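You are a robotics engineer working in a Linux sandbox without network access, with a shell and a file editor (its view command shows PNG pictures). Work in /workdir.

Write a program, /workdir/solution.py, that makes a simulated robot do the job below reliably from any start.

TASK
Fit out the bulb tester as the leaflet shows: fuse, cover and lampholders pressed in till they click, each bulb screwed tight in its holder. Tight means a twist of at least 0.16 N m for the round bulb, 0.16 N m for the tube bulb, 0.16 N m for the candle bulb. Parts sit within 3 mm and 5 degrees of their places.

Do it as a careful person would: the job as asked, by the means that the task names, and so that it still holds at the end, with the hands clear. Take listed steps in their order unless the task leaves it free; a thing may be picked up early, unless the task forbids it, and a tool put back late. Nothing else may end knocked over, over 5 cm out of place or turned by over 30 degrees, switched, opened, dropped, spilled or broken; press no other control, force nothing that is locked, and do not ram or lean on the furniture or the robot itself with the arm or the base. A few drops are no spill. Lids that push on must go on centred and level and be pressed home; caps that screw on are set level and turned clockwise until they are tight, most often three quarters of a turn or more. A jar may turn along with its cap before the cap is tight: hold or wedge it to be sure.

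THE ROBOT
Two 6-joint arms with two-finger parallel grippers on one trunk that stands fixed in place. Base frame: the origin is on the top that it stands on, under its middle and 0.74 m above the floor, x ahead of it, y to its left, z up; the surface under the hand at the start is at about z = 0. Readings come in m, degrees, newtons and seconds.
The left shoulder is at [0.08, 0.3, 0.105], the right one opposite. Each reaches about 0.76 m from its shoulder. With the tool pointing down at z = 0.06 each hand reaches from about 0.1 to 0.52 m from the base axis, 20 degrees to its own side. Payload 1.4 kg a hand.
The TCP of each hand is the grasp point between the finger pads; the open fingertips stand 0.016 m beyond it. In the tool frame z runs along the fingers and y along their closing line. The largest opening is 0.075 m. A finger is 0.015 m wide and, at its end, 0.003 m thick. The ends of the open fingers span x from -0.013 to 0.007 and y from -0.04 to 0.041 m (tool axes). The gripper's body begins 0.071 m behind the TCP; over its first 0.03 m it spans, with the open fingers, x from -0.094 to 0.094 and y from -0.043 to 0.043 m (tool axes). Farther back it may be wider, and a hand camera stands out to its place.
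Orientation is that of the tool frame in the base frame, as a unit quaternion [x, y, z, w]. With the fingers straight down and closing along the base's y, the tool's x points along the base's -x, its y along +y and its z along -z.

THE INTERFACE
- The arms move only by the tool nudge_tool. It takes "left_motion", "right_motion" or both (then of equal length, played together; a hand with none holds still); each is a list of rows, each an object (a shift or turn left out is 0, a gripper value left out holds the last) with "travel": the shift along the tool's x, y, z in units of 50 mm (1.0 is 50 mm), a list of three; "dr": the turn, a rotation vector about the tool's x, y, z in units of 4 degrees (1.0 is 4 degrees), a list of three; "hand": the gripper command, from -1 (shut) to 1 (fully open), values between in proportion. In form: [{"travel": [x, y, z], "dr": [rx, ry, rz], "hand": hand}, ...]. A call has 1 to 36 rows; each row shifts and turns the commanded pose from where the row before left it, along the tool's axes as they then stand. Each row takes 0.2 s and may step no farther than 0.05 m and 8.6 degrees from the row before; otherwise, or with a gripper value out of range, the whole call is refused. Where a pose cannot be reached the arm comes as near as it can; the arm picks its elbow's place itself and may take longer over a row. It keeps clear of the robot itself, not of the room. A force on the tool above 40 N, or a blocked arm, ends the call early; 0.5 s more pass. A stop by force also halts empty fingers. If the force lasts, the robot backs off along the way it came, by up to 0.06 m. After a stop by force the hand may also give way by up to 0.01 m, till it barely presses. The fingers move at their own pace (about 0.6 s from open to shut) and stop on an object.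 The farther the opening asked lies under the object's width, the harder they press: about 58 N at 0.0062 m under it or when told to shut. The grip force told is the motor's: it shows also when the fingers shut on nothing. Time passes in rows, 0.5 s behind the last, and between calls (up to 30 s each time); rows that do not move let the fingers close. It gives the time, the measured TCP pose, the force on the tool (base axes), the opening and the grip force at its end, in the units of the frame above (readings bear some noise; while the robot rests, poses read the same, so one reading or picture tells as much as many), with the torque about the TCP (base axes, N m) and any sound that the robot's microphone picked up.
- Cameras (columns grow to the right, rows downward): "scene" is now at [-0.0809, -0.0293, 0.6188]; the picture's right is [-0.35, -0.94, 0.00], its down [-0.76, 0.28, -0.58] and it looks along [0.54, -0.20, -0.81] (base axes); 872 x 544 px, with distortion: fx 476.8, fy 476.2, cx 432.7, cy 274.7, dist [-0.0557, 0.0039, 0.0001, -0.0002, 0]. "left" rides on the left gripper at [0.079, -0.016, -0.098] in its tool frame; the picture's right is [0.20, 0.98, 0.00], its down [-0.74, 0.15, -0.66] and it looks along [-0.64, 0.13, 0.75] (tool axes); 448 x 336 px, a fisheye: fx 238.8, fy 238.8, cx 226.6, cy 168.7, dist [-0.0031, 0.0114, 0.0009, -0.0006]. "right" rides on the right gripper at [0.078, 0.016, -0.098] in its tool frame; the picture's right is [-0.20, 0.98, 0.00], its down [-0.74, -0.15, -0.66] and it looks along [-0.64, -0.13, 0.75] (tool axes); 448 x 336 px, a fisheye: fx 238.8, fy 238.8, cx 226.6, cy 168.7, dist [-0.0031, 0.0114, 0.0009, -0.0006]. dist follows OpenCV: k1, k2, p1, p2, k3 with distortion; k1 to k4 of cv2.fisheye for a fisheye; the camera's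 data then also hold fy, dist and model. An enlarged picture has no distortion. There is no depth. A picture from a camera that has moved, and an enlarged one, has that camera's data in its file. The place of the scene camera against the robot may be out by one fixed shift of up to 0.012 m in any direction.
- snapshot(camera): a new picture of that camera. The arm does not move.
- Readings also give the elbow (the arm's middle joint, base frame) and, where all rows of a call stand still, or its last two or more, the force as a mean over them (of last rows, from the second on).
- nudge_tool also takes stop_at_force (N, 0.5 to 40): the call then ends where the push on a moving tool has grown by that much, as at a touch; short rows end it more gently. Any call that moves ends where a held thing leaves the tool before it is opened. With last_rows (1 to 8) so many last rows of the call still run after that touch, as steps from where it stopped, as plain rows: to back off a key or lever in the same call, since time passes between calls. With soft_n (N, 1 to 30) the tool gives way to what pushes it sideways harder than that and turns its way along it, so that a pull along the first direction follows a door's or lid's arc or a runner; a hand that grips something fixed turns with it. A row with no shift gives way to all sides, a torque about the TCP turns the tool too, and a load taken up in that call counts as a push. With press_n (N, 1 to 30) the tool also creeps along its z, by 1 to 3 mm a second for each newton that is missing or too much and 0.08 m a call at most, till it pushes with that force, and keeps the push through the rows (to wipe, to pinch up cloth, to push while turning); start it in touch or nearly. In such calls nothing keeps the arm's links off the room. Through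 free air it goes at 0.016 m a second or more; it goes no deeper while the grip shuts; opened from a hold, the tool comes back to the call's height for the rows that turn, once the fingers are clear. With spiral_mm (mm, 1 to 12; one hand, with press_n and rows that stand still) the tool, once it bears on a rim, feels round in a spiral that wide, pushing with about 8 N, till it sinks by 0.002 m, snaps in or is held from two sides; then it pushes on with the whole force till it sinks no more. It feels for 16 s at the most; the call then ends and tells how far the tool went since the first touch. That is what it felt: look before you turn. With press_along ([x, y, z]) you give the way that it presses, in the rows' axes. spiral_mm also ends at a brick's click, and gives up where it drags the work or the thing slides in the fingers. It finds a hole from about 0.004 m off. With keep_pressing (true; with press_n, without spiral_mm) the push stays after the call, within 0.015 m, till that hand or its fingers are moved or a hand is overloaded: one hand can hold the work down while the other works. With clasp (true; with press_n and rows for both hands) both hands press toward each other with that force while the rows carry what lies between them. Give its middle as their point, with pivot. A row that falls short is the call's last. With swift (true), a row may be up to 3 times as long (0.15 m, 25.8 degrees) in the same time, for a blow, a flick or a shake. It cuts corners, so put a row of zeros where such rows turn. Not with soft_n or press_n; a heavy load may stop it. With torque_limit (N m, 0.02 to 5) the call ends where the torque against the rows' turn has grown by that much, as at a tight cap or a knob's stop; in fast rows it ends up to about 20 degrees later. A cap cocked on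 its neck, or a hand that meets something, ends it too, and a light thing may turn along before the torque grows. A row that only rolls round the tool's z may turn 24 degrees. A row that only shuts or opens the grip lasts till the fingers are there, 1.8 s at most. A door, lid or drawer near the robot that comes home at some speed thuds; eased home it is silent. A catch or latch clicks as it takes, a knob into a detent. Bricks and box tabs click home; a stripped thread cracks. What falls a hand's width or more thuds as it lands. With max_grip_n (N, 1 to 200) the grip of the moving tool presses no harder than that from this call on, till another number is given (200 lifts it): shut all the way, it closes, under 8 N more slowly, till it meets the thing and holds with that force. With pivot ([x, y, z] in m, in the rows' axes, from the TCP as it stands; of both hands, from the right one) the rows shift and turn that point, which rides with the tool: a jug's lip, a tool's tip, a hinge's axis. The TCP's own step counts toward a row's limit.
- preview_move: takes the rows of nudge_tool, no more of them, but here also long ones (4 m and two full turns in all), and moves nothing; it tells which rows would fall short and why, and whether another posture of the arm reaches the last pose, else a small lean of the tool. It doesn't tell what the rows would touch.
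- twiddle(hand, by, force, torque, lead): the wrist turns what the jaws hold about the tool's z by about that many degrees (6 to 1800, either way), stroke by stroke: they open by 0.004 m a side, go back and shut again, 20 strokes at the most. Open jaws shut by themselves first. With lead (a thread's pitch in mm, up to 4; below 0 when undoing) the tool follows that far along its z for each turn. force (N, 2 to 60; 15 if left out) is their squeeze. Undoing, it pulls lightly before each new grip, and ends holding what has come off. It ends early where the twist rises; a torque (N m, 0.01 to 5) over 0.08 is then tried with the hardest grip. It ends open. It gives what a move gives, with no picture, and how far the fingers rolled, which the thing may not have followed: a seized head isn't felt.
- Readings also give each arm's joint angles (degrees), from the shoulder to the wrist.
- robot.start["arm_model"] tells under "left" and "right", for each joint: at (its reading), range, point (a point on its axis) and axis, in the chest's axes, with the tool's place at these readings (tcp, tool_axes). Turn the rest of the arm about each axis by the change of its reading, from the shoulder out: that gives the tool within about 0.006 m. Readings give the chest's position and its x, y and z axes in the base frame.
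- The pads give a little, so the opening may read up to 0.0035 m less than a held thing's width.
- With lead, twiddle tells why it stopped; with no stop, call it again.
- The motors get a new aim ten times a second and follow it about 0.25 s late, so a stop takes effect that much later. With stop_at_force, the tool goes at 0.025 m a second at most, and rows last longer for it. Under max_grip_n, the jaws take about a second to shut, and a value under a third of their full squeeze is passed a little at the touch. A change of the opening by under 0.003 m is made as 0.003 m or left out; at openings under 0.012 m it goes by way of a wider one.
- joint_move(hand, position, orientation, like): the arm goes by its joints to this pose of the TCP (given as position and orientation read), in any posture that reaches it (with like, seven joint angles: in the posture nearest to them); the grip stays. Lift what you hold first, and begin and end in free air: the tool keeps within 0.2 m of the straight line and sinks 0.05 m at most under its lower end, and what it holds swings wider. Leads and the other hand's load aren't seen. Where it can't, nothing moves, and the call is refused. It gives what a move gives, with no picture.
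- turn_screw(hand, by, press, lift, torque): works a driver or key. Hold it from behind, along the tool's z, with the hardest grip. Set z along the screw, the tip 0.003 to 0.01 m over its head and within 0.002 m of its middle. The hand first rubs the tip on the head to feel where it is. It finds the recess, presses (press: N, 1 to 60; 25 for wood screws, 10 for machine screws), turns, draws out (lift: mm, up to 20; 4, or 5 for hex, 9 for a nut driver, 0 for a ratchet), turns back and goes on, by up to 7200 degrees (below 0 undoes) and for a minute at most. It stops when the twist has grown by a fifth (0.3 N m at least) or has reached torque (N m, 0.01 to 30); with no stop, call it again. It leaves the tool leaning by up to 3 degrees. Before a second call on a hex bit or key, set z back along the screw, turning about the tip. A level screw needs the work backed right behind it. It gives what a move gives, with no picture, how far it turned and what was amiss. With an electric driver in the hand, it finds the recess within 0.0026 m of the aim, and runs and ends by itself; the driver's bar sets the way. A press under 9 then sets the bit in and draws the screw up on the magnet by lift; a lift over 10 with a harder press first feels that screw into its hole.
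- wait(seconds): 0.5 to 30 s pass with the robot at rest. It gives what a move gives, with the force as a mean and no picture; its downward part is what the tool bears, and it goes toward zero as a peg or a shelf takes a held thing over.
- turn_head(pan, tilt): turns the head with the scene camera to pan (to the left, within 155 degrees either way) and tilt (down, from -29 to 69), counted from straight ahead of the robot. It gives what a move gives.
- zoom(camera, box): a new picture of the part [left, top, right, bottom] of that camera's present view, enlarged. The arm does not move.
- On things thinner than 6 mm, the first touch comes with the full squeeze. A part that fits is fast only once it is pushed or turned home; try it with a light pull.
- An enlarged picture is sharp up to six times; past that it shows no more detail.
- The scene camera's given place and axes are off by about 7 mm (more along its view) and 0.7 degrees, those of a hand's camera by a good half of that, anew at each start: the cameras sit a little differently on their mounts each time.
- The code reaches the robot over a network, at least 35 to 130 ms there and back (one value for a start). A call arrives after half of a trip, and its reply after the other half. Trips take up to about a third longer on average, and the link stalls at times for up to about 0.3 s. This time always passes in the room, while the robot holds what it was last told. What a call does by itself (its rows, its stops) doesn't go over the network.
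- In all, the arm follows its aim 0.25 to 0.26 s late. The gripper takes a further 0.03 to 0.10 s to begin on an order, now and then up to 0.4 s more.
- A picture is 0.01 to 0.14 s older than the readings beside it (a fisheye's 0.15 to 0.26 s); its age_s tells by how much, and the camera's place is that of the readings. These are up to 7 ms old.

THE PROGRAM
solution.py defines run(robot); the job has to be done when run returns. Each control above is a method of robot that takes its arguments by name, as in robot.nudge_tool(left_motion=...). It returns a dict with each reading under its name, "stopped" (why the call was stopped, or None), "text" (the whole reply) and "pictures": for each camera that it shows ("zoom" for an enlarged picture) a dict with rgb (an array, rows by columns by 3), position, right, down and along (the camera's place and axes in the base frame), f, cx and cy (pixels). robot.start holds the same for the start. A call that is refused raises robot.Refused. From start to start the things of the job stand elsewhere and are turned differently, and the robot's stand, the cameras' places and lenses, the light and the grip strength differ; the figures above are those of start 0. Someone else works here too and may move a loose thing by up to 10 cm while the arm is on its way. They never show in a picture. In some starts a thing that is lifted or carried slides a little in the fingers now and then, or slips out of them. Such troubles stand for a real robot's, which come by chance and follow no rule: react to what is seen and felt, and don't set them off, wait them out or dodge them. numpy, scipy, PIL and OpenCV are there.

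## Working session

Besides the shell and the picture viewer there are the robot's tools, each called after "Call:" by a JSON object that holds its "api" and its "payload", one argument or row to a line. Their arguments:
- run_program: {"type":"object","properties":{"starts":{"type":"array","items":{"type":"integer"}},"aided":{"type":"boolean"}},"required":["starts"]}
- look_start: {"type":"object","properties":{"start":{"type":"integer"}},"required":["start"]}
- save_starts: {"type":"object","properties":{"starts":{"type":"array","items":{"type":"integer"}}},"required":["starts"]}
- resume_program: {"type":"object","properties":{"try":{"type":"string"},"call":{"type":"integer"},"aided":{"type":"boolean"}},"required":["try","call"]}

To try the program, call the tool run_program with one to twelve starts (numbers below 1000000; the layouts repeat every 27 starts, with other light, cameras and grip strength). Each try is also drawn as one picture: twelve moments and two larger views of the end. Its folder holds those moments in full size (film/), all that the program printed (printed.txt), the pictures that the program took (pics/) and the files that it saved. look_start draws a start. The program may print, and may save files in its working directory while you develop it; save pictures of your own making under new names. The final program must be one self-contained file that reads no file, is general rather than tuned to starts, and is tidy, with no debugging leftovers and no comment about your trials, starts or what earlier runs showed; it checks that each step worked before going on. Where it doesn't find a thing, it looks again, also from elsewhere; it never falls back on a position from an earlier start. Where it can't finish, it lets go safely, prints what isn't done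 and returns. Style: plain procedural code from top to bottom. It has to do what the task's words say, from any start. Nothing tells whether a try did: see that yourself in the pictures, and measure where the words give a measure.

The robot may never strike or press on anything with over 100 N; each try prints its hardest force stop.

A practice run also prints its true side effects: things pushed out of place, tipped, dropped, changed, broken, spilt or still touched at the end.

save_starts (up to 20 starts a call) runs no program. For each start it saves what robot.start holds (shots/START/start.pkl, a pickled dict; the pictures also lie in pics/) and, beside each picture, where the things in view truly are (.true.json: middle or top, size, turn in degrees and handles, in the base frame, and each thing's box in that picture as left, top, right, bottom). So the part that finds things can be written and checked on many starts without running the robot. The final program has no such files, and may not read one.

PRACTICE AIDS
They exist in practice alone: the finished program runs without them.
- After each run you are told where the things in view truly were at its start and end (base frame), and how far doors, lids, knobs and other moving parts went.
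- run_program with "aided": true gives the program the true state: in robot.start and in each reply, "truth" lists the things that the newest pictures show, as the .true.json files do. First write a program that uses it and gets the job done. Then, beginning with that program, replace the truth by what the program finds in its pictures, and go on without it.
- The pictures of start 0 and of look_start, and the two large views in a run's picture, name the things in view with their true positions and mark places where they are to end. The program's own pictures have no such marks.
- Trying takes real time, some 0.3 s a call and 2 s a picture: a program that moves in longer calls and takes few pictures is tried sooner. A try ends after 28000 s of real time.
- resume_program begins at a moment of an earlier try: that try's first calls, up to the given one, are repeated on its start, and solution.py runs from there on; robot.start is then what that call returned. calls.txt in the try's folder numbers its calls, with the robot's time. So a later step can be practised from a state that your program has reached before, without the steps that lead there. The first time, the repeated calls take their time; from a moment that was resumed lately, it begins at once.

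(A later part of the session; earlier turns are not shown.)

```bash
cd /workdir; cat src/a_geometry.py src/b_vision.py
```

```text
"""Fits out the bulb tester: fuse, cover, three lampholders, three bulbs.

Every thing has a small 3D model. A model is found in a picture by its colours and then fitted to the picture's
edges. The tester serves as the gauge for the cameras and the arm. Grips and paths are planned against the same
models. Lengths are in metres unless marked as mm, and a pose is a 4 x 4 matrix.
"""
from types import SimpleNamespace

import cv2
import numpy as np
from scipy.optimize import least_squares
from scipy.spatial import ConvexHull
from scipy.spatial.distance import cdist
from scipy.spatial.transform import Rotation

rad = np.radians
norm = np.linalg.norm
inv = np.linalg.inv
rng = np.random.default_rng(0)
X, Y, Z = 0, 1, 2
UP = np.array([0.0, 0.0, 1.0])
def note(*a): pass  #D
def shown(*a, **k): pass  #D
def compare(*a): pass  #D
def save(*a): pass  #D


# ---------------------------------------------------------------- poses

def mm(values):
    return np.array(values, float) / 1000


def unit(v):
    return v / (norm(v, axis=-1, keepdims=True) + 1e-12)


def shift(p):
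    p = np.asarray(p, float)
    T = np.tile(np.eye(4), p.shape[:-1] + (1, 1))
    T[..., :3, 3] = p
    return T


def spin(axis, angle):
    T = np.tile(np.eye(4), np.shape(angle) + (1, 1))
    i, j = (axis + 1) % 3, (axis + 2) % 3
    T[..., i, i] = T[..., j, j] = np.cos(angle)
    T[..., j, i] = np.sin(angle)
    T[..., i, j] = -T[..., j, i]
    return T


def carry(T, points):
    """Points given in the frame T (or in each of many), expressed outside it."""
    return points @ np.swapaxes(T[..., :3, :3], -1, -2) + (T[:3, 3] if T.ndim == 2 else T[..., None, :3, 3])


def nudged(T, step, about=(0, 0, 0)):
    """T shifted by step[:3] and turned by step[3:6] (outer axes) about its own point `about`."""
    step = np.asarray(step, float)
    pivot = T[..., :3, :3] @ np.asarray(about, float) + T[..., :3, 3]
    D = shift(pivot + step[..., :3])
    D[..., :3, :3] = Rotation.from_rotvec(step[..., 3:6]).as_matrix()
    return D @ shift(-pivot) @ T


def gap(A, B, about=(0, 0, 0)):
    """The step for which nudged(A, step, about) is B."""
    turn = Rotation.from_matrix(B[..., :3, :3] @ np.swapaxes(A[..., :3, :3], -1, -2)).as_rotvec()
    return np.concatenate([(B - A)[..., :3, :] @ np.r_[about, 1], turn], -1)


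def spread(xy, z, tilt, yaw):
    """Six tolerances from mm and degrees."""
    return np.r_[mm([xy, xy, z]), rad([tilt, tilt, yaw])]


# ---------------------------------------------------------------- models of the things

COLOURS = ["white", "pale", "red", "brown", "yellow", "green", "black", "wood", "metal", "print"]


def box(length, width, foot, top, x=0, y=0):
    return mm([[x, y, (foot + top) / 2], [length / 2, width / 2, (top - foot) / 2]])


def box_distance(b, P, rounding=0.0):
    d = np.abs(P - b[0]) - b[1] + rounding
    return norm(np.maximum(d, 0), axis=-1) + np.minimum(d.max(-1), 0) - rounding


def lathe_distance(profile, P):
    z, r = P[..., Z], np.hypot(P[..., X], P[..., Y])
    corners = np.vstack([profile[0] * [1, 0], profile, profile[-1] * [1, 0]])
    nearest = np.inf
    for (z0, r0), (dz, dr) in zip(corners, np.diff(corners, axis=0)):
        t = np.clip(((z - z0) * dz + (r - r0) * dr) / (dz * dz + dr * dr), 0, 1)
        nearest = np.minimum(nearest, (z - z0 - t * dz) ** 2 + (r - r0 - t * dr) ** 2)
    return np.sqrt(nearest) * np.where(r < np.interp(z, *profile.T, left=0, right=0), -1, 1)


def distance(model, P):
    """Signed distance from a model to points in its own frame."""
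    d = np.full(P.shape[:-1], 9.0)
    for b in model.get("boxes", []):
        d = np.minimum(d, box_distance(b, P, model.get("rounding", 0)))
    if "profile" in model:
        d = np.minimum(d, lathe_distance(model["profile"], P))
    if "faces" in model:
        d = np.minimum(d, (P @ model["faces"][:, :3].T + model["faces"][:, 3]).max(-1))
    for x, floor, radius in model.get("bores", []):
        d = np.maximum(d, np.minimum(radius - np.hypot(P[..., X] - x, P[..., Y]), P[..., Z] - floor))
    for b in model.get("pockets", []):
        d = np.maximum(d, -box_distance(b + [0, 0, 0.01], P))
    return d


def finished(bands, rests=((0, 0),), halo=3, marks=(), feet=0, **model):
    """Adds bounds, coloured surface points and resting poses to a model.

    bands: (height in mm from which it holds, colour); rests: (tilt, turn about its own axis) in degrees;
    marks: (colour, outward direction, points in mm) of patches that tell which way round it is.
    """
    ends = [b[0] + s * b[1] for b in model.get("boxes", []) for s in (1, -1)]
    ends += [[s * r, s * r, z] for z, r in model.get("profile", []) for s in (1, -1)]
    if "corners" in model:
        ends, model["faces"] = model["corners"], ConvexHull(model["corners"]).equations
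    low, high, halo = np.min(ends, 0), np.max(ends, 0), halo / 1000
    solid = dict(model, bores=[], pockets=[])
    P = rng.uniform(low - 1.5 * halo, high + 1.5 * halo, (30000, 3))
    P = P[np.abs(distance(solid, P) - halo) < halo / 3]
    picked, far = [], np.ones(len(P))
    for _ in range(1200):
        picked.append(far.argmax())
        far = np.minimum(far, norm(P - P[picked[-1]], axis=1))
    P = P[picked]
    d = distance(solid, P)
    normals = unit(distance(solid, P[:, None] + 1e-5 * np.eye(3)) - d[:, None])
    cloud = P - d[:, None] * normals
    skin, normals = cloud[:220], normals[:220]
    closed = distance(model, skin) < 0.001
    spots, normals = (skin - normals * halo / 4)[closed], normals[closed]
    colours = [bands[i][1] for i in np.searchsorted(mm([height for height, _ in bands[1:]]), skin[closed, Z])]
    for colour, outward, points in marks:
        spots = np.vstack([spots, mm(points)])
        normals = np.vstack([normals, np.tile(outward, (len(points), 1))])
        colours += [colour] * len(points)
    middle = (low + high) / 2
    resting = [spin(Y, rad(tilt)) @ spin(Z, rad(turn)) @ shift(-middle) for tilt, turn in rests]
    return dict(model, middle=middle, reach=norm(skin - middle, axis=1).max(), halo=halo,
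                cloud=cloud.astype(np.float32), skin=skin, spots=spots, normals=normals,
                colours=np.array([COLOURS.index(c) for c in colours]),
                rests=[shift(UP * (feet / 1000 - carry(T, skin)[:, Z].min())) @ T for T in resting])


def holder_model(colour, side, outer, inner):
    return finished([(0, colour)], [(0, 0), (93.6, 0), (180, 0)], boxes=[box(side, side, 0, 10.5)], rounding=0.0013,
                    profile=mm([[10.5, outer], [44, outer]]), bores=mm([[0, 28, inner]]),
                    rings=mm([[0, 44, outer], [0, 44, inner + 1.5]]))


def bulb_model(colour, tilts, glass, profile):
    rings = [[0, z, r] for z, r in profile if z in (24, glass)]
    return finished([(0, "metal"), (24, "white"), (glass, colour)], [(tilt, 0) for tilt in tilts],
                    profile=mm(profile), rings=mm(rings))


def leaflet_model():
    """A tent whose printed side faces -y. It is found by how much print that side covers."""
    sheet = mm([[-213, -96, 2], [213, -96, 2], [213, 55, 264], [-213, 55, 264]])
    spots = np.linspace(np.linspace(sheet[0], sheet[1], 22), np.linspace(sheet[3], sheet[2], 22), 16).reshape(-1, 3)
    model = finished([(0, "print")], halo=16, corners=np.vstack([sheet, sheet[:2] * [1, -1, 1]]),
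                     lines=list(zip(sheet, np.roll(sheet, 1, 0))))
    return dict(model, spots=spots, colours=np.full(len(spots), COLOURS.index("print")), flat=True, margin=0.008,
                normals=np.tile(unit(np.cross(sheet[1] - sheet[0], sheet[3] - sheet[0])), (len(spots), 1)))


def jaw_model(opening):
    """The outline of the fingers as the hand's camera sees it, in the tool's frame."""
    corners = mm([[5.8, 3, 14.5], [6, 7.5, -11.9], [5.9, 21.24, -44.8], [4.8, 0, 15.5], [-6.7, 0, 15.5],
                  [-42.3, 1.3, -27.9]]) + [0, opening / 2, 0]
    lines = [corners[[i, i + 1]] * [1, side, 1] for i in (0, 1, 3, 4) for side in (1, -1)]
    return dict(lines=lines, middle=np.zeros(3))


MODELS = {
    "tester": finished(
        [(0, "pale"), (31, "black")], halo=8, feet=5.3,
        boxes=[box(340, 110, 0, 30), box(50, 26, 30, 37, 120)]
        + [box(6, 3, 36, 47, x, y) for x in (106, 134) for y in (-6.9, 6.9)],
        pockets=[box(side, side, 22, 30, x) for x, side in ((-125, 45.3), (-40, 38.3), (40, 32.3))],
        lines=[mm([[-150, -55, z], [150, -55, z]]) for z in (5, 24)],
        marks=[("black", UP, [(x, y, 37) for x in (99, 116, 120, 124, 141) for y in (-8, 0, 8)]),
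               ("green", (0, -1, 0), [(x, -55, 19) for x in range(-140, 141, 20)])]),
    "leaflet": leaflet_model(),
    "bulb block": finished([(0, "wood")], halo=6, boxes=[box(190, 56, 0, 24)]),
    "fuse cradle": finished([(0, "wood")], halo=5, boxes=[box(60, 44, 0, 13)]
                            + [box(6, 3, 12, 23, x, y) for x in (-14, 14) for y in (-6.9, 6.9)]),
    "cartridge fuse": finished([(-19, "metal"), (-10.5, "white"), (10.5, "metal")], [(90, 0)], halo=2.5,
                               profile=mm([[-18.8, 5.05], [18.8, 5.05]]),
                               rings=mm([[0, z, 5.05] for z in (-18.8, -10.5, 10.5, 18.8)])),
    "fuse cover": finished([(0, "red")], [(0, 0), (90, 90), (90, 0)], boxes=[box(58, 34, 0, 27.8)], rounding=0.0006),
    "white lampholder": holder_model("white", 44, 19.7, 14.3),
    "black lampholder": holder_model("black", 36.8, 14.8, 9.4),
    "brown lampholder": holder_model("brown", 30.8, 13.3, 8),
    "round bulb": bulb_model("white", (79, 0, 180), 43.3, [
        (0, 8.4), (4.5, 13), (24, 13.3), (29, 15.4), (43.3, 19.3), (56, 23.5), (70, 20.5), (78.5, 11.7), (80, 4)]),
    "tube bulb": bulb_model("green", (89.5, 0), 40.5, [
        (0, 3.2), (5, 8.1), (24, 8.3), (30, 12.5), (40.5, 14), (44, 14.4), (82, 14.5), (89, 10.5), (92, 5)]),
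    "candle bulb": bulb_model("yellow", (82.4, 101, 0), 42.5, [
        (0, 2.8), (5, 6.7), (24, 6.9), (30, 11.5), (42.5, 15.8), (46.5, 16.7), (58, 18.5), (78, 14.6), (94, 7),
        (99, 2)]),
}


def fixtures():
    """The robot's own parts on the bench: the head's mast and the arms' feet."""
    plate = finished([(0, "black")], boxes=[box(72, 200, 0, 4)])
    pillar = finished([(0, "black")], profile=mm([[0, 40], [105, 40]]))
    mast = finished([(0, "black")], halo=6, profile=mm([[0, 36], [330, 36]]))
    mast_foot = finished([(0, "black")], profile=mm([[0, 66], [8, 66], [9, 56], [45, 52]]))
    return ([(mast, spin(Y, rad(-20))), (mast_foot, np.eye(4))]
            + [(model, shift([0.06, y, 0])) for model in (plate, pillar) for y in (-0.3, 0.3)])


def barred_distance(P):
    """Distance from the room around those parts that the robot's own control keeps the arm out of."""
    feet = dict(boxes=[box(76, 216, 0, 60, 53, y) for y in (-300, 300)], profile=mm([[0, 54], [56, 54]]))
    mast = norm(carry(spin(Y, rad(25)), P - [0.022, 0, 0])[..., :2], axis=-1) - 0.04
    return np.minimum(distance(feet, P), mast)


def edge_points(model, eye):
    """Points on a model's edges and outline as seen from eye, and the way each edge runs."""
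    points, ways = [], []
    rounding = model.get("rounding", 0)
    lines = [(a, b, np.zeros(3)) for a, b in model.get("lines", [])]
    for middle, half in model.get("boxes", []) + model.get("pockets", []):
        for axis in (X, Y, Z):
            for signs in ((0, 1, 1), (0, 1, -1), (0, -1, 1), (0, -1, -1)):
                out, along = np.roll(signs, axis), np.eye(3)[axis]
                lines.append((middle + (half - rounding) * (out - along), middle + (half - rounding) * (out + along),
                              out))
    for a, b, out in lines:
        count = int(np.sqrt(norm(b - a)) * 90)
        P = np.linspace(a, b, count + 1)[1:-1]
        if rounding:
            n = unit(np.cross(b - a, eye - P))
            n *= np.sign(n @ out)[:, None]
            P = P + rounding * n * (n * out >= 0).all(1)[:, None]
        points.append(P)
        ways.append(np.tile(b - a, (len(P), 1)))
    a = np.linspace(0, 2 * np.pi, 44, endpoint=False)
    for x, z, r in model.get("rings", []):
        points.append(np.c_[x + r * np.cos(a), r * np.sin(a), z + 0 * a])
        ways.append(np.c_[-np.sin(a), np.cos(a), 0 * a])
    profile = model.get("profile", np.zeros((0, 2)))
    corners = np.vstack([profile[:1] * [1, 0], profile, profile[-1:] * [1, 0]])
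    for (z, r), below, above in zip(profile, np.diff(corners, axis=0), np.diff(corners, axis=0)[1:]):
        toward = np.c_[eye[X] * np.cos(a) + eye[Y] * np.sin(a) - r, z - eye[Z] + 0 * a]
        on_outline = (toward @ below) * (toward @ above) < 0
        points.append(np.c_[r * np.cos(a), r * np.sin(a), z + 0 * a][on_outline])
        ways.append(np.c_[-np.sin(a), np.cos(a), 0 * a][on_outline])
    for lower, upper in zip(profile, profile[1:]):
        z, r = np.linspace(lower, upper, int(norm(upper - lower) / 0.0015) + 3)[1:-1].T
        slope = (upper[1] - lower[1]) / (upper[0] - lower[0])
        cosine = (r + slope * (eye[Z] - z)) / np.hypot(eye[X], eye[Y])
        z, r, cosine = (v[np.abs(cosine) < 1] for v in (z, r, cosine))
        for side in (1, -1):
            a = np.arctan2(eye[Y], eye[X]) + side * np.arccos(cosine)
            points.append(np.c_[r * np.cos(a), r * np.sin(a), z])
            ways.append(np.c_[slope * np.cos(a), slope * np.sin(a), 1 + 0 * a])
    return np.vstack(points), unit(np.vstack(ways))


def screened(model, T, points, eye):
    """Which of the points a model at T hides from eye."""
    rays, left = unit(eye - points), norm(eye - points, axis=1)
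    ahead = np.clip(((carry(T, model["middle"]) - points) * rays).sum(1), 0, left)
    near = norm(points + rays * ahead[:, None] - carry(T, model["middle"]), axis=1) < model.get("reach", 0.12)
    eye, rays, left = carry(inv(T), eye), rays[near] @ T[:3, :3], left[near]
    hit = np.zeros(len(rays), bool)
    for step in range(16 if len(rays) else 0):
        d = distance(model, eye - rays * left[:, None])
        hit |= d < -0.0001
        left = np.maximum(left - np.abs(d) - 0.0005 * (step + 1), 0.005)
    near[near] = hit
    return near


# ---------------------------------------------------------------- pictures

UNSEEN = 0.3


def camera_pose(shot):
    T = shift(shot["position"])
    T[:3, :3] = Rotation.from_matrix(np.array([shot["right"], shot["down"], shot["along"]]).T).as_matrix()
    return T


def project(picture, P):
    """Pixels of points given in the camera's frame. "lens" corrects the focal length and the picture's middle."""
    x, y, z = P[..., X], P[..., Y], P[..., Z]
    if picture.get("model") == "fisheye":
        r = np.hypot(x, y) + 1e-9
        angle = np.arctan2(r, z)
        scale = angle * np.polyval(np.r_[picture["dist"][::-1], 1], angle ** 2) / r
    else:
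        scale = 1 / np.maximum(z, 0.002)
        if "dist" in picture:
            r2 = np.minimum((x * x + y * y) * scale ** 2, 2.5)
            scale = scale * (1 + r2 * (picture["dist"][0] + r2 * picture["dist"][1]))
    longer, right, down = picture.get("lens", (0, 0, 0))
    scale = scale * (1 + longer)
    return np.stack([picture["cx"] - 0.5 + picture["f"] * (x * scale + right),
                     picture["cy"] - 0.5 + picture.get("fy", picture["f"]) * (y * scale + down)], -1)


def pixels(picture, points):
    return project(picture, carry(inv(picture["pose"]), points))


def pick_pixels(image, uv, *layer):
    rows = np.clip(uv[..., 1] + 0.5, 0, image.shape[0] - 1).astype(int)
    columns = np.clip(uv[..., 0] + 0.5, 0, image.shape[1] - 1).astype(int)
    return image[(rows, columns) + layer]


def bluish(rgb):
    r, g, b = np.moveaxis(cv2.GaussianBlur(rgb, (0, 0), 1.5).astype(float), -1, 0)
    return (b > 1.2 * r) & (b > g) & (g > 55)


def white_balance(rgb):
    """Gains that give the blue bench top its usual hue."""
    gains = np.array([95, 125, 143]) / np.median(rgb[bluish(rgb)], axis=0)
    return gains / gains.mean()


def between(value, low, high, soft):
    return np.clip(np.minimum(value - low, high - value) / soft + 0.5, 0, 1)


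def colour_maps(picture):
    """For each pixel, how well it agrees with each of COLOURS."""
    if "maps" not in picture:
        r, g, b = np.moveaxis(cv2.GaussianBlur(picture["rgb"], (0, 0), 0.7) * picture["gains"] + 8, -1, 0)
        red, blue, light = np.log(r / g), np.log(b / g), np.maximum(np.maximum(r, g), b)
        pale = between(red, -0.16, 0.18, 0.06) * between(blue - red, -0.44, 0.16, 0.08) * between(light, 75, 999, 30)
        paper, lit = (cv2.morphologyEx(m, cv2.MORPH_CLOSE, np.ones((9, 9))) for m in (pale, light))
        ink = cv2.blur(paper * (light < 0.65 * lit) * (picture["masked"] == 0), (71, 71))
        maps = np.dstack([
            between(red, -0.16, 0.12, 0.06) * between(blue, -0.28, 0.12, 0.08) * between(light, 72, 999, 30),
            pale,
            between(red, 0.72, 9, 0.2) * between(light, 45, 999, 30),
            between(red + 0.2 * blue, 0.17, 0.78, 0.08) * between(light, 22, 145, 20),
            between(red, -0.06, 0.22, 0.08) * between(blue, -9, -0.38, 0.15) * between(light, 60, 999, 30),
            between(red, -9, -0.22, 0.1) * between(blue, -9, -0.15, 0.1) * between(light, 45, 999, 20),
            between(red, -9, 0.3, 0.15) * between(light - 25 * red, -99, 76, 20),
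            between(red, 0.11, 9, 0.06) * between(red + 0.2 * blue, -9, 0.2, 0.06) * between(blue, -9, -0.27, 0.1),
            between(red, -0.19, 0.15, 0.08) * between(blue, -0.33, 0.15, 0.1) * between(light, 50, 999, 30),
            paper * between(ink, 0.008, 9, 0.008),
        ]).astype(np.float32)
        maps[picture["masked"] > 0] = UNSEEN
        maps[[0, -1]] = maps[:, [0, -1]] = UNSEEN
        picture["maps"] = maps
    return picture["maps"]


def colour_match(picture, maps, model, poses):
    """For each pose, how far the model's colours fill its outline and stop there."""
    C = (inv(picture["pose"]) @ poses).astype(np.float32)
    P = carry(C, model["spots"].astype(np.float32))
    normals = model["normals"].astype(np.float32) @ np.swapaxes(C[:, :3, :3], 1, 2)
    facing = -np.einsum("ijk,ijk->ij", P, normals) / np.sqrt(np.einsum("ijk,ijk->ij", P, P))
    inside = pick_pixels(maps, project(picture, P), model["colours"])
    outside = pick_pixels(maps, project(picture, P + 1.25 * model["halo"] * normals), model["colours"])
    front, rim = np.maximum(facing, 0), np.maximum(1 - np.abs(facing) / 0.35, 1e-6)
    if model.get("flat"):
        return ((inside - UNSEEN - 0.02) * front / (P * P).sum(2)).mean(1)
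    return (inside * front).sum(1) / front.sum(1) - 0.7 * (outside * rim).sum(1) / rim.sum(1)


def colour_search(picture, maps, model, poses, freedom, keep=3):
    """Improves the most promising of the poses by random steps; gives the best few as (match, pose)."""
    scores = np.concatenate([colour_match(picture, maps, model, poses[i:i + 500]) for i in range(0, len(poses), 500)])
    found = []
    for _ in range(keep):
        first = best = poses[scores.argmax()]
        for size in (2, 2, 1.5, 1, 0.7, 0.5, 0.3, 0.15):
            steps = rng.normal(size=(150, 6)) * rng.uniform(size=(150, 6)) * freedom * size
            steps[0] = 0
            tried = colour_match(picture, maps, model, nudged(best, steps, model["middle"]))
            best = nudged(best, steps[tried.argmax()], model["middle"])
        found.append((tried.max(), best))
        for T in (first, best):
            away = gap(T, poses, model["middle"])
            scores[(norm(away[:, :3], axis=1) < 0.3 * model["reach"]) & (norm(away[:, 3:], axis=1) < 0.6)] = -1
    return sorted(found, key=lambda item: -item[0])


def edge_strength(picture, uv, across, reach):
    """Colour contrast along short lines across the expected edges."""
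    image = picture["rgb"].astype(np.float32)
    line = uv[:, None] + across[:, None] * np.arange(-reach - 1, reach + 2)[:, None]
    along = (across[:, ::-1] * [1, -1])[:, None]
    colour = np.mean([cv2.remap(image, (line + k * along).astype(np.float32), None, cv2.INTER_LINEAR,
                                borderMode=cv2.BORDER_REPLICATE) for k in range(-2, 3)], axis=0)
    return norm(colour[:, 2:] - colour[:, :-2], axis=2) / np.sqrt(colour[:, 1:-1].mean(2) + 10)


def edge_terms(picture, model, T, reach):
    """How each visible edge point moves with the pose (6) and the lens (3), and the contrast across it."""
    eye = picture["pose"][:3, 3]
    P, ways = edge_points(model, carry(inv(T), eye))
    uv = pixels(picture, carry(T, P))
    seen = (uv > 3).all(1) & (uv < np.array(picture["rgb"].shape[1::-1]) - 4).all(1)
    seen &= pick_pixels(picture["masked"], uv) == 0
    for other, place in [(model, T)] + [item for item in picture["screens"] if item[0] is not model]:
        seen[seen] = ~screened(other, place, carry(T, P[seen]), eye)
    if not seen.any():
        return np.zeros((0, 9)), np.zeros((0, 2 * reach + 1))
    P, uv = P[seen], uv[seen]
    across = unit(pixels(picture, carry(T, P + 1e-4 * ways[seen])) - uv)[:, ::-1] * [1, -1]
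    moved = pixels(picture, carry(nudged(T, 1e-6 * np.eye(6), model["middle"]), P))
    slopes = np.c_[((moved - uv) * across).sum(2).T / 1e-6, ((uv - [picture["cx"], picture["cy"]]) * across).sum(1),
                   across * picture["f"]]
    picture["drawn"] = uv  #D
    return slopes, edge_strength(picture, uv, across, reach)


def all_edge_terms(views, T, reach):
    terms = [edge_terms(picture, model, T, reach) for picture, model in views]
    return np.vstack([t[0] for t in terms]), np.vstack([t[1] for t in terms])


def edge_search(views, T, freedom):
    """The pose near T that lays most of the model's edges on contrast. views: (picture, model) pairs."""
    slopes = all_edge_terms(views, T, 1)[0][:, :6]
    if len(slopes) < 10:
        return T
    reach = int(np.clip(2.5 * np.percentile(norm(slopes * freedom, axis=1), 70), 6, 70))
    slopes, contrast = all_edge_terms(views, T, reach)
    some = rng.permutation(len(slopes))[:350]
    slopes, contrast = slopes[some, :6], np.minimum(contrast[some], 5).astype(np.float32)
    steps = rng.normal(size=(3000, 6)) * freedom
    steps[0] = 0
    for blur in np.geomspace(max(0.08 * reach, 1), 0.7, 6):
        soft = cv2.GaussianBlur(cv2.dilate(contrast, np.ones((1, 2 * int(blur) + 1))), (0, 1), blur)
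        soft[:, [0, -1]] = 0
        places = np.clip(steps @ slopes.T + reach + 0.5, 0, 2 * reach).astype(int)
        scores = soft[np.arange(len(soft)), places].mean(1) - 0.01 * ((steps / freedom) ** 2).sum(1)
        elite = steps[np.argsort(-scores)[:40]]
        a, b, c = elite[rng.integers(40, size=(3, 800))]
        steps = np.vstack([elite, a + 0.5 * (b - c)])
    return nudged(T, elite[0], views[0][1]["middle"])


def edge_fit(views, T, freedom, widths=(3, 2, 1.5, 1)):
    """Fits the pose to the nearest edges.

    Gives it with the share and the count of edge points that found an edge, and how many run crosswise to the rest.
    """
    start, middle = T, views[0][1]["middle"]
    for width in widths:
        reach = int(2.5 * width) + 2
        slopes, contrast = all_edge_terms(views, T, reach)
        if len(slopes) < 10:
            return dict(pose=T, share=0.0, count=0, crosswise=0)
        inner, offsets = contrast[:, 1:-1], np.arange(1 - reach, reach)
        peaks = (inner >= contrast[:, :-2]) & (inner > contrast[:, 2:]) & (inner > 0.8)
        i, j = np.arange(len(inner)), (peaks * np.sqrt(inner) * np.exp(-0.5 * (offsets / width) ** 2)).argmax(1)
        a, b, c = contrast[i, j], contrast[i, j + 1], contrast[i, j + 2]
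        miss = offsets[j] + peaks[i, j] * 0.5 * (a - c) / np.minimum(a - 2 * b + c, -1e-6)
        J, step = slopes[:, :6], np.zeros(6)
        for scale in (1, 0.8, 0.7):
            weight = peaks[i, j] * np.minimum(b / 4, 1) / (1 + ((miss - J @ step) / (width * scale)) ** 2) ** 2
            step = np.linalg.solve(J.T @ (J * weight[:, None]) + np.diag(4 / freedom ** 2),
                                   J.T @ (weight * miss) - 4 * gap(start, T, middle) / freedom ** 2)
        T = nudged(T, step, middle)
    miss = miss - J @ step
    good = peaks[i, j] & (np.abs(miss) < np.maximum(1.2, 0.0004 * norm(J[:, :3], axis=1)))
    across = unit(slopes[good, 7:])
    return dict(pose=T, share=good.mean(), count=good.sum(), firmness=slopes.T @ (slopes * weight[:, None]),
                miss=miss, weight=weight,  #D
                pull=slopes.T @ (weight * miss), crosswise=np.linalg.eigvalsh(across.T @ across)[0])


def without_known(picture, model):
    """The colour maps with the other known things blanked out."""
    known = np.zeros(picture["rgb"].shape[:2], np.uint8)
    for other, T in picture["screens"]:
        if other is not model and "skin" in other:
            P = carry(inv(picture["pose"]) @ T, other["skin"])
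            if (P[:, Z] > 0.02).any():
                outline = cv2.convexHull(project(picture, P[P[:, Z] > 0.02]).astype(np.int32))
                cv2.fillConvexPoly(known, outline, 1 if COLOURS[other["colours"][0]] == "wood" else 2)
    known = cv2.dilate(known, np.ones((3, 3)))
    maps = colour_maps(picture).copy()
    maps[known == 2] = UNSEEN
    for colour in ("wood", "brown", "yellow"):
        maps[known == 1, COLOURS.index(colour)] = UNSEEN
    return maps


def candidates(picture, name, near=None, within=0.0, keep=4):
    """Likely resting poses of a thing on the bench, best first."""
    model = MODELS[name]
    maps = without_known(picture, model)
    if near is None:
        places = rng.uniform([-0.1, -0.95, 0], [0.9, 0.45, 0], (300000, 3))
    else:
        places = near + rng.uniform(-within, within, (20000, 3))
    bench = np.zeros(maps.shape[:2], np.uint8)
    top = cv2.erode(bluish(picture["rgb"]).astype(np.uint8), np.ones((9, 9)))
    if top.any():
        cv2.fillConvexPoly(bench, cv2.convexHull(cv2.findNonZero(top)), 1)
    if near is None:
        places = places[pick_pixels(bench, pixels(picture, places)) > 0]
        for other, T in picture["screens"]:
            places = places[(distance(other, carry(inv(T), places + 0.008 * UP)) > -0.002) | (other is model)]
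    likely = maps[..., model["colours"][np.abs(model["spots"][:, Z] - model["middle"][Z]).argmin()]] > 0.6
    blobs = cv2.connectedComponents(cv2.dilate((likely | (name == "leaflet")).astype(np.uint8), None))[1]
    found = []
    for rest in model["rests"]:
        places[:, Z] = carry(rest, model["middle"])[Z]
        blob = pick_pixels(blobs, pixels(picture, places))
        chances = (blob > 0) / np.bincount(blob)[blob] ** (0.6 if model["reach"] < 0.06 else 0)
        if blob.any():
            count = 1200 if near is not None else 20000 if model["reach"] > 0.15 else 5000
            spots = rng.choice(places, count, p=chances / chances.sum())
            poses = shift(spots * [1, 1, 0]) @ spin(Z, rng.uniform(0, 2 * np.pi, count)) @ rest
            found += colour_search(picture, maps, model, poses, spread(150 * model["reach"], 0, 0, 12), keep)
    for _, T in list(found):
        T = nudged(T, [0, 0, 0, 0, 0, np.pi], model["middle"])
        found.append((colour_match(picture, maps, model, T[None])[0] - 0.02, T))
    return sorted(found, key=lambda item: -item[0])


def best_fit(picture, name, guesses, freedom):
    """Fits each guessed pose to the edges and gives the fit that agrees best with the picture."""
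    model = MODELS[name]
    maps, views = without_known(picture, model), [(picture, model)]
    fits = [edge_fit(views, edge_search(views, T, freedom), freedom) for T in guesses]
    for fit in fits:
        fit["match"] = colour_match(picture, maps, model, fit["pose"][None])[0]
        fit["share"] *= min(fit["crosswise"] / 5, 1)
    best = max(fits, key=lambda fit: fit["match"] + fit["share"], default=dict(match=0, share=0, count=0))
    if fits: edge_terms(picture, model, best["pose"], 1); shown(picture, "%s %.2f %.2f %d" % (name, best["match"], best["share"], best["count"]))  #D
    return best
```

```bash
cd /workdir; cat src/e_looking.py
```

```text
# ---------------------------------------------------------------- looking

PARKED = rad([0, -25, 80, 0, 0, 0])
OUT_OF_SIGHT = rad([-140, 20, 90, 60, 0, 0])
SEARCH_ORDER = ["fuse cover", "tube bulb", "bulb block", "candle bulb", "fuse cradle", "brown lampholder",
                "black lampholder", "round bulb", "white lampholder", "cartridge fuse"]
HEAD_VIEWS = [(-25, 56), (-55, 56), (15, 56)]
FURNITURE = ["tester", "leaflet", "bulb block", "fuse cradle"]


def look(w, camera, points=None):
    """A picture from the "scene" or the "hand" camera, enlarged around the points if any are given."""
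    arm = w.arm
    source = "scene" if camera == "scene" else arm.side
    mount = true_mount(arm, arm.errors)
    if points is None:
        picture = w.views[source] = w.robot.snapshot(camera=source)["pictures"][source]
    else:
        whole = w.views[source]
        uv = pixels(dict(whole, pose=w.head_fix @ camera_pose(whole) if camera == "scene" else arm.tool @ mount),
                    points)
        size = np.array(whole["rgb"].shape[1::-1])
        border = np.array([0, 0] if camera == "scene" else [60, 10])
        low, high = np.clip([uv.min(0), uv.max(0)], border, size - border)
        half = np.maximum((high - low) / 2, 38)
        middle = np.clip((low + high) / 2, half, size - half)
        picture = w.robot.zoom(camera=source, box=np.r_[middle - half, middle + half].astype(int).tolist())
        picture = picture["pictures"]["zoom"]
    picture = dict(picture, gains=w.gains[source], screens=surroundings(w))
    if camera == "scene":
        picture.update(pose=w.head_fix @ camera_pose(picture), tool=arm.tool)
        balls = [arm_balls(a.q, a.foot, a.opening) for a in (arm, w.idle)]
        middles, radii = (np.concatenate(part) for part in zip(*balls))
        picture["masked"] = ball_mask(picture, middles[radii > 0.01], radii[radii > 0.01] + 0.004)
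    else:
        tool = true_tool(arm, arm.errors, camera_pose(picture) @ inv(arm.told_mount))
        picture.update(pose=tool @ mount, tool=tool, lens=arm.errors[LENS], masked=0)
    picture["masked"] = picture["masked"] | finger_mask(picture, picture["tool"], arm.opening)
    if w.held:
        picture["screens"].append((MODELS[w.held], picture["tool"] @ inv(w.grip)))
    return picture


def around(name, T, margin):
    """Points that enclose a thing with a margin."""
    P = carry(T, MODELS[name]["skin"][:60])
    return P + margin * unit(P - P.mean(0))


def overview(w, pan, tilt):
    """A picture from the head, whose place is corrected by where the tester appears in it."""
    w.head = pan, tilt
    take_readings(w, w.robot.turn_head(pan=pan, tilt=tilt))
    picture = look(w, "scene")
    guesses = [w.things["tester"]] if "tester" in w.things else [T for _, T in candidates(picture, "tester", keep=8)]
    fit = best_fit(picture, "tester", 2 * guesses, spread(10, 15, 0.7, 3))
    if fit["share"] > 0.6 and fit["count"] > 150:
        close = look(w, "scene", around("tester", fit["pose"], 0.01))
        fit = best_fit(close, "tester", [fit["pose"]], spread(2, 3, 0.7, 0.7))
    note("overview", pan, fit["share"], fit["count"])  #D
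    if fit["share"] > 0.72 and fit["count"] > 150:
        T = fit["pose"]
        level = shift(T[:3, 3] * [1, 1, 0]) @ spin(Z, np.arctan2(T[Y, X], T[X, X])) @ MODELS["tester"]["rests"][0]
        w.head_fix = w.things.setdefault("tester", level) @ inv(T) @ w.head_fix
        picture.update(pose=w.head_fix @ camera_pose(picture), screens=surroundings(w))
    return picture


def find_leaflet(w, picture):
    guesses = [T for match, T in candidates(picture, "leaflet", keep=6) if match > 0.1]
    fit = best_fit(picture, "leaflet", 2 * guesses, spread(15, 6, 1, 5))
    if fit["share"] > 0.7 and fit["count"] > 30:
        w.things["leaflet"] = fit["pose"]


def at_rest(name, T):
    """Whether this is one of the ways in which the thing lies on the bare bench."""
    return any(abs(T[Z, 3] - rest[Z, 3]) < 0.003 and abs(abs(T[Z, Z]) - abs(rest[Z, Z])) < 0.05
               for rest in MODELS[name]["rests"])


def overlaps(w, name, T):
    """Whether the thing in this pose would reach into another."""
    return room_at(w, carry(T, MODELS[name]["skin"]), 0, [name, "leaflet"] + w.done).min() < -0.006


def resting_fit(picture, name, T, doubt):
    middle = MODELS[name]["middle"]
    guesses = [pose for match, pose in candidates(picture, name, carry(T, middle), doubt, keep=2)[:8] if match > 0.2]
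    fit = best_fit(picture, name, [T] + guesses, spread(2, 0.4, 0.4, 6))
    turned = nudged(fit["pose"], np.outer(rad([0, -30, -15, 15, 30, 45]), [0, 0, 0, 0, 0, 1]), middle)
    return best_fit(picture, name, turned, spread(0.7, 0.4, 0.4, 5))


def grounded(picture, model, poses, floor):
    """The poses shifted along the line of sight till the thing's lowest point is at the height floor."""
    rays = picture["pose"][:3, 3] - carry(poses, model["middle"][None])[..., 0, :]
    lift = floor - carry(poses, model["skin"])[..., Z].min(-1)
    return shift(rays * (lift / np.maximum(rays[..., Z], 0.4 * norm(rays, axis=-1)))[..., None]) @ poses


def free_fit(w, picture, name, T):
    """Fits a thing that appears about where T does but leans at any angle, on the bench or on top of furniture."""
    model, fits = MODELS[name], []
    for floor in floors_under(w, picture, model, T):
        poses = shift(carry(T, model["middle"]) + rng.normal(size=(3000, 3)) * model["reach"] / 4)
        poses[:, :3, :3] = Rotation.random(len(poses), rng).as_matrix()
        poses = grounded(picture, model, poses @ shift(-model["middle"]), floor)
        found = colour_search(picture, without_known(picture, model), model, poses, spread(2, 1, 8, 8), 8)
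        tipped = nudged(T, rng.normal(size=(10, 6)) * spread(2, 0, 20, 6), model["middle"])
        guesses = grounded(picture, model, np.array([T, *tipped] + [pose for _, pose in found]), floor)
        for turns_tried in (rad(np.arange(-30, 60, 15)), np.zeros(2)):
            pose = best_fit(picture, name, guesses, spread(2, 1, 6, 6))["pose"]
            guesses = grounded(picture, model, pose @ spin(Z, turns_tried), floor)
        fits.append(best_fit(picture, name, guesses, spread(1.5, 0.5, 3, 3)))
    return max(fits, key=lambda fit: fit["share"] + fit["match"] / 2)


def floors_under(w, picture, model, T):
    """The heights of the tops on which a thing that appears at T may lie."""
    floors = [0]
    for name in ("tester", "bulb block", "fuse cradle"):
        if name in w.things:
            top = w.things[name][Z, 3] + MODELS[name]["boxes"][0][:, Z].sum()
            below = np.r_[carry(grounded(picture, model, T, top), model["middle"])[:2], top]
            if distance(MODELS[name], carry(inv(w.things[name]), below)) < 0.009:
                floors.append(top)
    return floors


def inspect(w, camera, name, T, any_pose=True):
    """Takes a close look for a thing near T. Gives its pose, or None if it isn't there."""
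    picture = look(w, camera, around(name, T, 0.022))
    fit = best_fit(picture, name, [T] * 3, spread(2, 2, 3, 3))
    if at_rest(name, T):
        fit = resting_fit(picture, name, T, 0.012)
    elif fit["share"] < 0.85:
        fit = max(fit, resting_fit(picture, name, T, 0.012), key=lambda fit: fit["share"])
    if any_pose and fit["share"] < 0.85:
        free = free_fit(w, picture, name, fit["pose"] if fit["share"] > 0.4 else T)
        note("FREE FIT", fit["share"], fit["count"], free["share"], free["count"], carry(free["pose"], MODELS[name]["middle"]) * 1000, free["pose"][2, 2])  #D
        if free["share"] > max(0.8, fit["share"] + 0.08) and free["count"] > max(60, fit["count"]):
            fit = free
    match = max(fit["match"], colour_match(picture, colour_maps(picture), MODELS[name], fit["pose"][None])[0])
    note("inspect", camera, name, fit["match"], match, fit["share"], fit["count"], fit["crosswise"], overlaps(w, name, fit["pose"]))  #D
    share, count = (0.55, 30) if fit["match"] > 0.42 else (0.82, 50)
    there = match > 0.15 and fit["share"] > share and fit["count"] > count and not overlaps(w, name, fit["pose"])
    return fit["pose"] if there else None


def find_in(w, picture, camera, name):
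    """Looks closely at the likeliest places of a thing in a picture, and notes it if it is there."""
    picture["screens"] = surroundings(w)
    tried = []
    for match, T in candidates(picture, name, keep=9 // len(MODELS[name]["rests"])):
        middle = carry(T, MODELS[name]["middle"])
        fresh = all(norm(middle - other) > 0.02 for other in tried)
        if match > 0.2 and fresh and len(tried) < 5 and not overlaps(w, name, T):
            tried.append(middle)
            pose = inspect(w, camera, name, T, any_pose=name not in FURNITURE)
            if pose is not None:
                w.things[name] = pose
                return


def survey(w):
    """Looks round with the head for all that is not yet known."""
    for view in HEAD_VIEWS:
        missing = [name for name in SEARCH_ORDER if name not in w.things]
        if missing:
            picture = overview(w, *view)
            if "tester" not in w.things:
                raise Setback("can't find the tester")
            if view == HEAD_VIEWS[0]:
                find_leaflet(w, picture)
                places = rng.uniform([0, -0.8, 0], [0.7, 0.3, 0], (3000, 3))
                blue = cv2.erode(bluish(picture["rgb"]).astype(np.uint8), np.ones((15, 15)), borderValue=0)
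                w.bench = places[pick_pixels(blue, pixels(picture, places)) > 0]
            for name in missing:
                find_in(w, picture, "scene", name)
    if w.head != HEAD_VIEWS[0]:
        overview(w, *HEAD_VIEWS[0])


def check_things(w):
    """Looks for the loose things that the head camera should see but doesn't. Tells whether one has moved."""
    picture, moved = look(w, "scene"), False
    for name in [name for name in SEARCH_ORDER if name in w.things and name not in w.done]:
        model, T = MODELS[name], w.things[name]
        uv = pixels(picture, around(name, T, 0.01))
        hidden = pick_pixels(np.pad(picture["masked"][1:-1, 1:-1], 1, constant_values=1), uv).mean() > 0.1
        if at_rest(name, T) and not hidden and colour_match(picture, colour_maps(picture), model, T[None])[0] < 0.3:
            pose = inspect(w, "scene", name, T, any_pose=False)
            if pose is None or norm(gap(T, pose, model["middle"])[:3]) > 0.008:
                note("MOVED", name)  #D
                del w.things[name]
                find_in(w, picture, "scene", name)
                moved = True
    return moved


def search_by_hand(w, name):
    """Looks with the hand camera where the head can't: behind the things that stand on the bench, then all over."""
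    eye = camera_pose(w.views["scene"])[:3, 3]
    places = rng.uniform([0, -0.8, 0.005], [0.7, 0.3, 0.005], (6000, 3))
    places = places[(room_at(w, places, 0.002) > 0) & (norm(places - w.arm.foot[:3, 3], axis=1) < 0.72)]
    worth = 1.0 + 15 * np.any([screened(model, T, places, eye) for model, T in surroundings(w)], axis=0)
    worth *= np.exp(-norm(places - w.things["tester"][:3, 3], axis=1) / 0.15)
    options = viewpoints(w, places, 0.2, 0.3)[:150]
    in_view = []
    for camera in tool_pose(options, w.arm.foot) @ w.arm.told_mount:
        x, y, z = carry(inv(camera), places).T
        seen = (np.abs(x) < 0.6 * z) & (np.abs(y + 0.2 * z) < 0.35 * z) & (z < 0.4)
        for model, T in surroundings(w):
            seen[seen] = ~screened(model, T, places[seen], camera[:3, 3])
        in_view.append(seen)
    for _ in range(8):
        if name not in w.things:
            best = (in_view @ worth).argmax()
            worth[in_view[best]] /= 5
            go(w, options[best], rest=4)
            find_in(w, look(w, "hand"), "hand", name)


def first_look(w):
    """Finds the two large things before an arm moves, then parks the left arm."""
    for pan, tilt in ((-12, 50), (20, 50), (-45, 50)):
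        find_leaflet(w, overview(w, pan, tilt))
        if "leaflet" in w.things:
            break
    change_arms(w)
    go(w, PARKED)
    change_arms(w)


# ---------------------------------------------------------------- gauging the arm and its camera

def note_sighting(arm, picture, fit, read, looseness):
    """Keeps a fit of the tester (with the tool's pose as read) or of the fingers (without) as a measurement."""
    doubt = inv(fit["firmness"] + np.eye(9))
    weights = np.linalg.cholesky(inv(doubt / 2 + np.diag(np.r_[looseness, 0, 0, 0] ** 2))).T
    arm.sightings.append(SimpleNamespace(eye=picture["pose"], pose=fit["pose"], read=read, weights=weights,
                                         best=doubt @ fit["pull"] + np.r_[np.zeros(6), picture["lens"]]))


def solve_errors(w):
    """Finds the errors of the joints, the foot and the hand camera that explain all sightings."""
    arm = w.arm
    eye, pose, weights, best = (np.array([getattr(s, key) for s in arm.sightings])
                                for key in ("eye", "pose", "weights", "best"))
    tester = np.array([s.read is not None for s in arm.sightings])
    reads = np.array([s.read for s in arm.sightings if s.read is not None])

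    def misses(errors):
        steps = gap(pose, eye @ inv(true_mount(arm, errors)))
        if tester.any():
            seen = inv(true_tool(arm, errors, reads) @ true_mount(arm, errors)) @ w.things["tester"]
            steps[tester] = gap(pose[tester], eye[tester] @ seen, MODELS["tester"]["middle"])
        return np.c_[steps, np.tile(errors[LENS], (len(steps), 1))] - best

    def weighted(x):
        return np.r_[(weights @ misses(x * LIKELY_ERRORS)[..., None]).ravel(), x]

    arm.errors = least_squares(weighted, arm.errors / LIKELY_ERRORS, loss="soft_l1", f_scale=2).x * LIKELY_ERRORS
    arm.misses = (misses(arm.errors) + best)[:, :6]  #D
    take_readings(w, w.reply)


def gauge_fingers(w):
    """Finds where the hand camera sits from the outline of the fingers."""
    arm, views = w.arm, []
    for opening in (0.048, 0.075):
        set_jaws(w, opening)
        picture = look(w, "hand", carry(arm.tool, np.vstack(jaw_model(arm.opening + 0.02)["lines"]) + [0, 0, 0.01]))
        picture.update(pose=true_mount(arm, arm.errors), masked=0 * picture["masked"], screens=[])
        picture["rgb"] = np.minimum(picture["rgb"], 90)
        views.append((picture, jaw_model(arm.opening)))
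    freedom = spread(4, 4, 0.7, 0.7)
    fits = [edge_fit(views, edge_search(views, edge_search(views, np.eye(4), freedom), freedom / 3), 3 * freedom)
            for _ in range(4)]
    fit = max(fits, key=lambda fit: fit["share"])
    for p, m in views: edge_terms(p, m, fit["pose"], 1); shown(p, "fingers %.2f" % fit["share"])  #D
    note("fingers", np.array([f["share"] for f in fits]), gap(np.eye(4), fit["pose"]) * 1000)  #D
    if fit["share"] > 0.7:
        note_sighting(arm, views[0][0], fit, None, spread(0.4, 0.4, 0.4, 0.4))
        solve_errors(w)


def viewpoints(w, targets, near, far, count=3000):
    """Free postures in which the hand camera looks at one of the targets from between near and far."""
    slant = rng.uniform(0, rad(55), count)
    eyes = (shift(rng.choice(targets, count)) @ spin(Z, rng.uniform(-np.pi, np.pi, count)) @ spin(Y, np.pi - slant)
            @ spin(Z, rng.uniform(-np.pi, np.pi, count)) @ shift(np.outer(rng.uniform(near, far, count), -UP)))
    q = posture_for(eyes @ spin(X, rad(-10)) @ inv(true_mount(w.arm, w.arm.errors)), w.arm.foot)
    q = q[joint_room(w.arm, q) > rad(4)]
    return q[clearance(w, q, 0.075).min(1) > 0.9 * ROOM]


def sight_tester(w):
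    """Measures the tester with the hand camera and refines the arm's errors by it."""
    tester, model = w.things["tester"], MODELS["tester"]
    picture = look(w, "hand", around("tester", tester, 0.02))
    guesses = [tester]
    if len(w.arm.sightings) < 6:
        doubt = spread(15, 15, 3, 3)
        poses = nudged(tester, rng.normal(size=(1500, 6)) * doubt * 1.5, model["middle"])
        guesses += [T for _, T in colour_search(picture, colour_maps(picture), model, poses, doubt, 4)]
    T = best_fit(picture, "tester", guesses, spread(4, 4, 1.5, 1.5))["pose"]
    halves = [model["skin"][side * model["skin"][:, X] > 0] * 1.05 for side in (1, -1)]
    views = [(look(w, "hand", carry(T, half)), model) for half in halves]
    fit = edge_fit(views, edge_search(views, T, spread(1, 1, 0.5, 0.5)), spread(5, 5, 2, 2))
    note("tester", fit["share"], fit["count"], gap(tester, fit["pose"]) * 1000)  #D
    if fit["share"] > 0.65 and fit["count"] > 150:
        note_sighting(w.arm, picture, fit, camera_pose(picture) @ inv(w.arm.told_mount), spread(0.6, 0.6, 0.15, 0.15))
        solve_errors(w)


def gauge_arm(w):
    """Looks at the tester from postures that differ as much as they can."""
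    arm = w.arm
    options = viewpoints(w, carry(w.things["tester"], mm([[x, 0, 30] for x in range(-100, 101, 20)])), 0.18, 0.28)
    chosen = [options[norm(options[:, 4:], axis=1).argmin()]]
    for _ in range(11):
        chosen.append(options[cdist(options, chosen, w=[4, 2, 2, 1, 1.5, 0.4]).min(1).argmax()])
    for count in range(len(chosen)):
        go(w, chosen.pop(cdist([arm.q], chosen).argmin() if count else 0), rest=4)
        if sum(s.read is None for s in arm.sightings) < 2:
            gauge_fingers(w)
        sight_tester(w)
    note("errors", np.degrees(arm.errors[:12]), arm.errors[12:] * 1000, "\n", arm.misses * 1000)  #D
    if len(arm.sightings) < 7:
        raise Setback("the hand camera could not be gauged")
```

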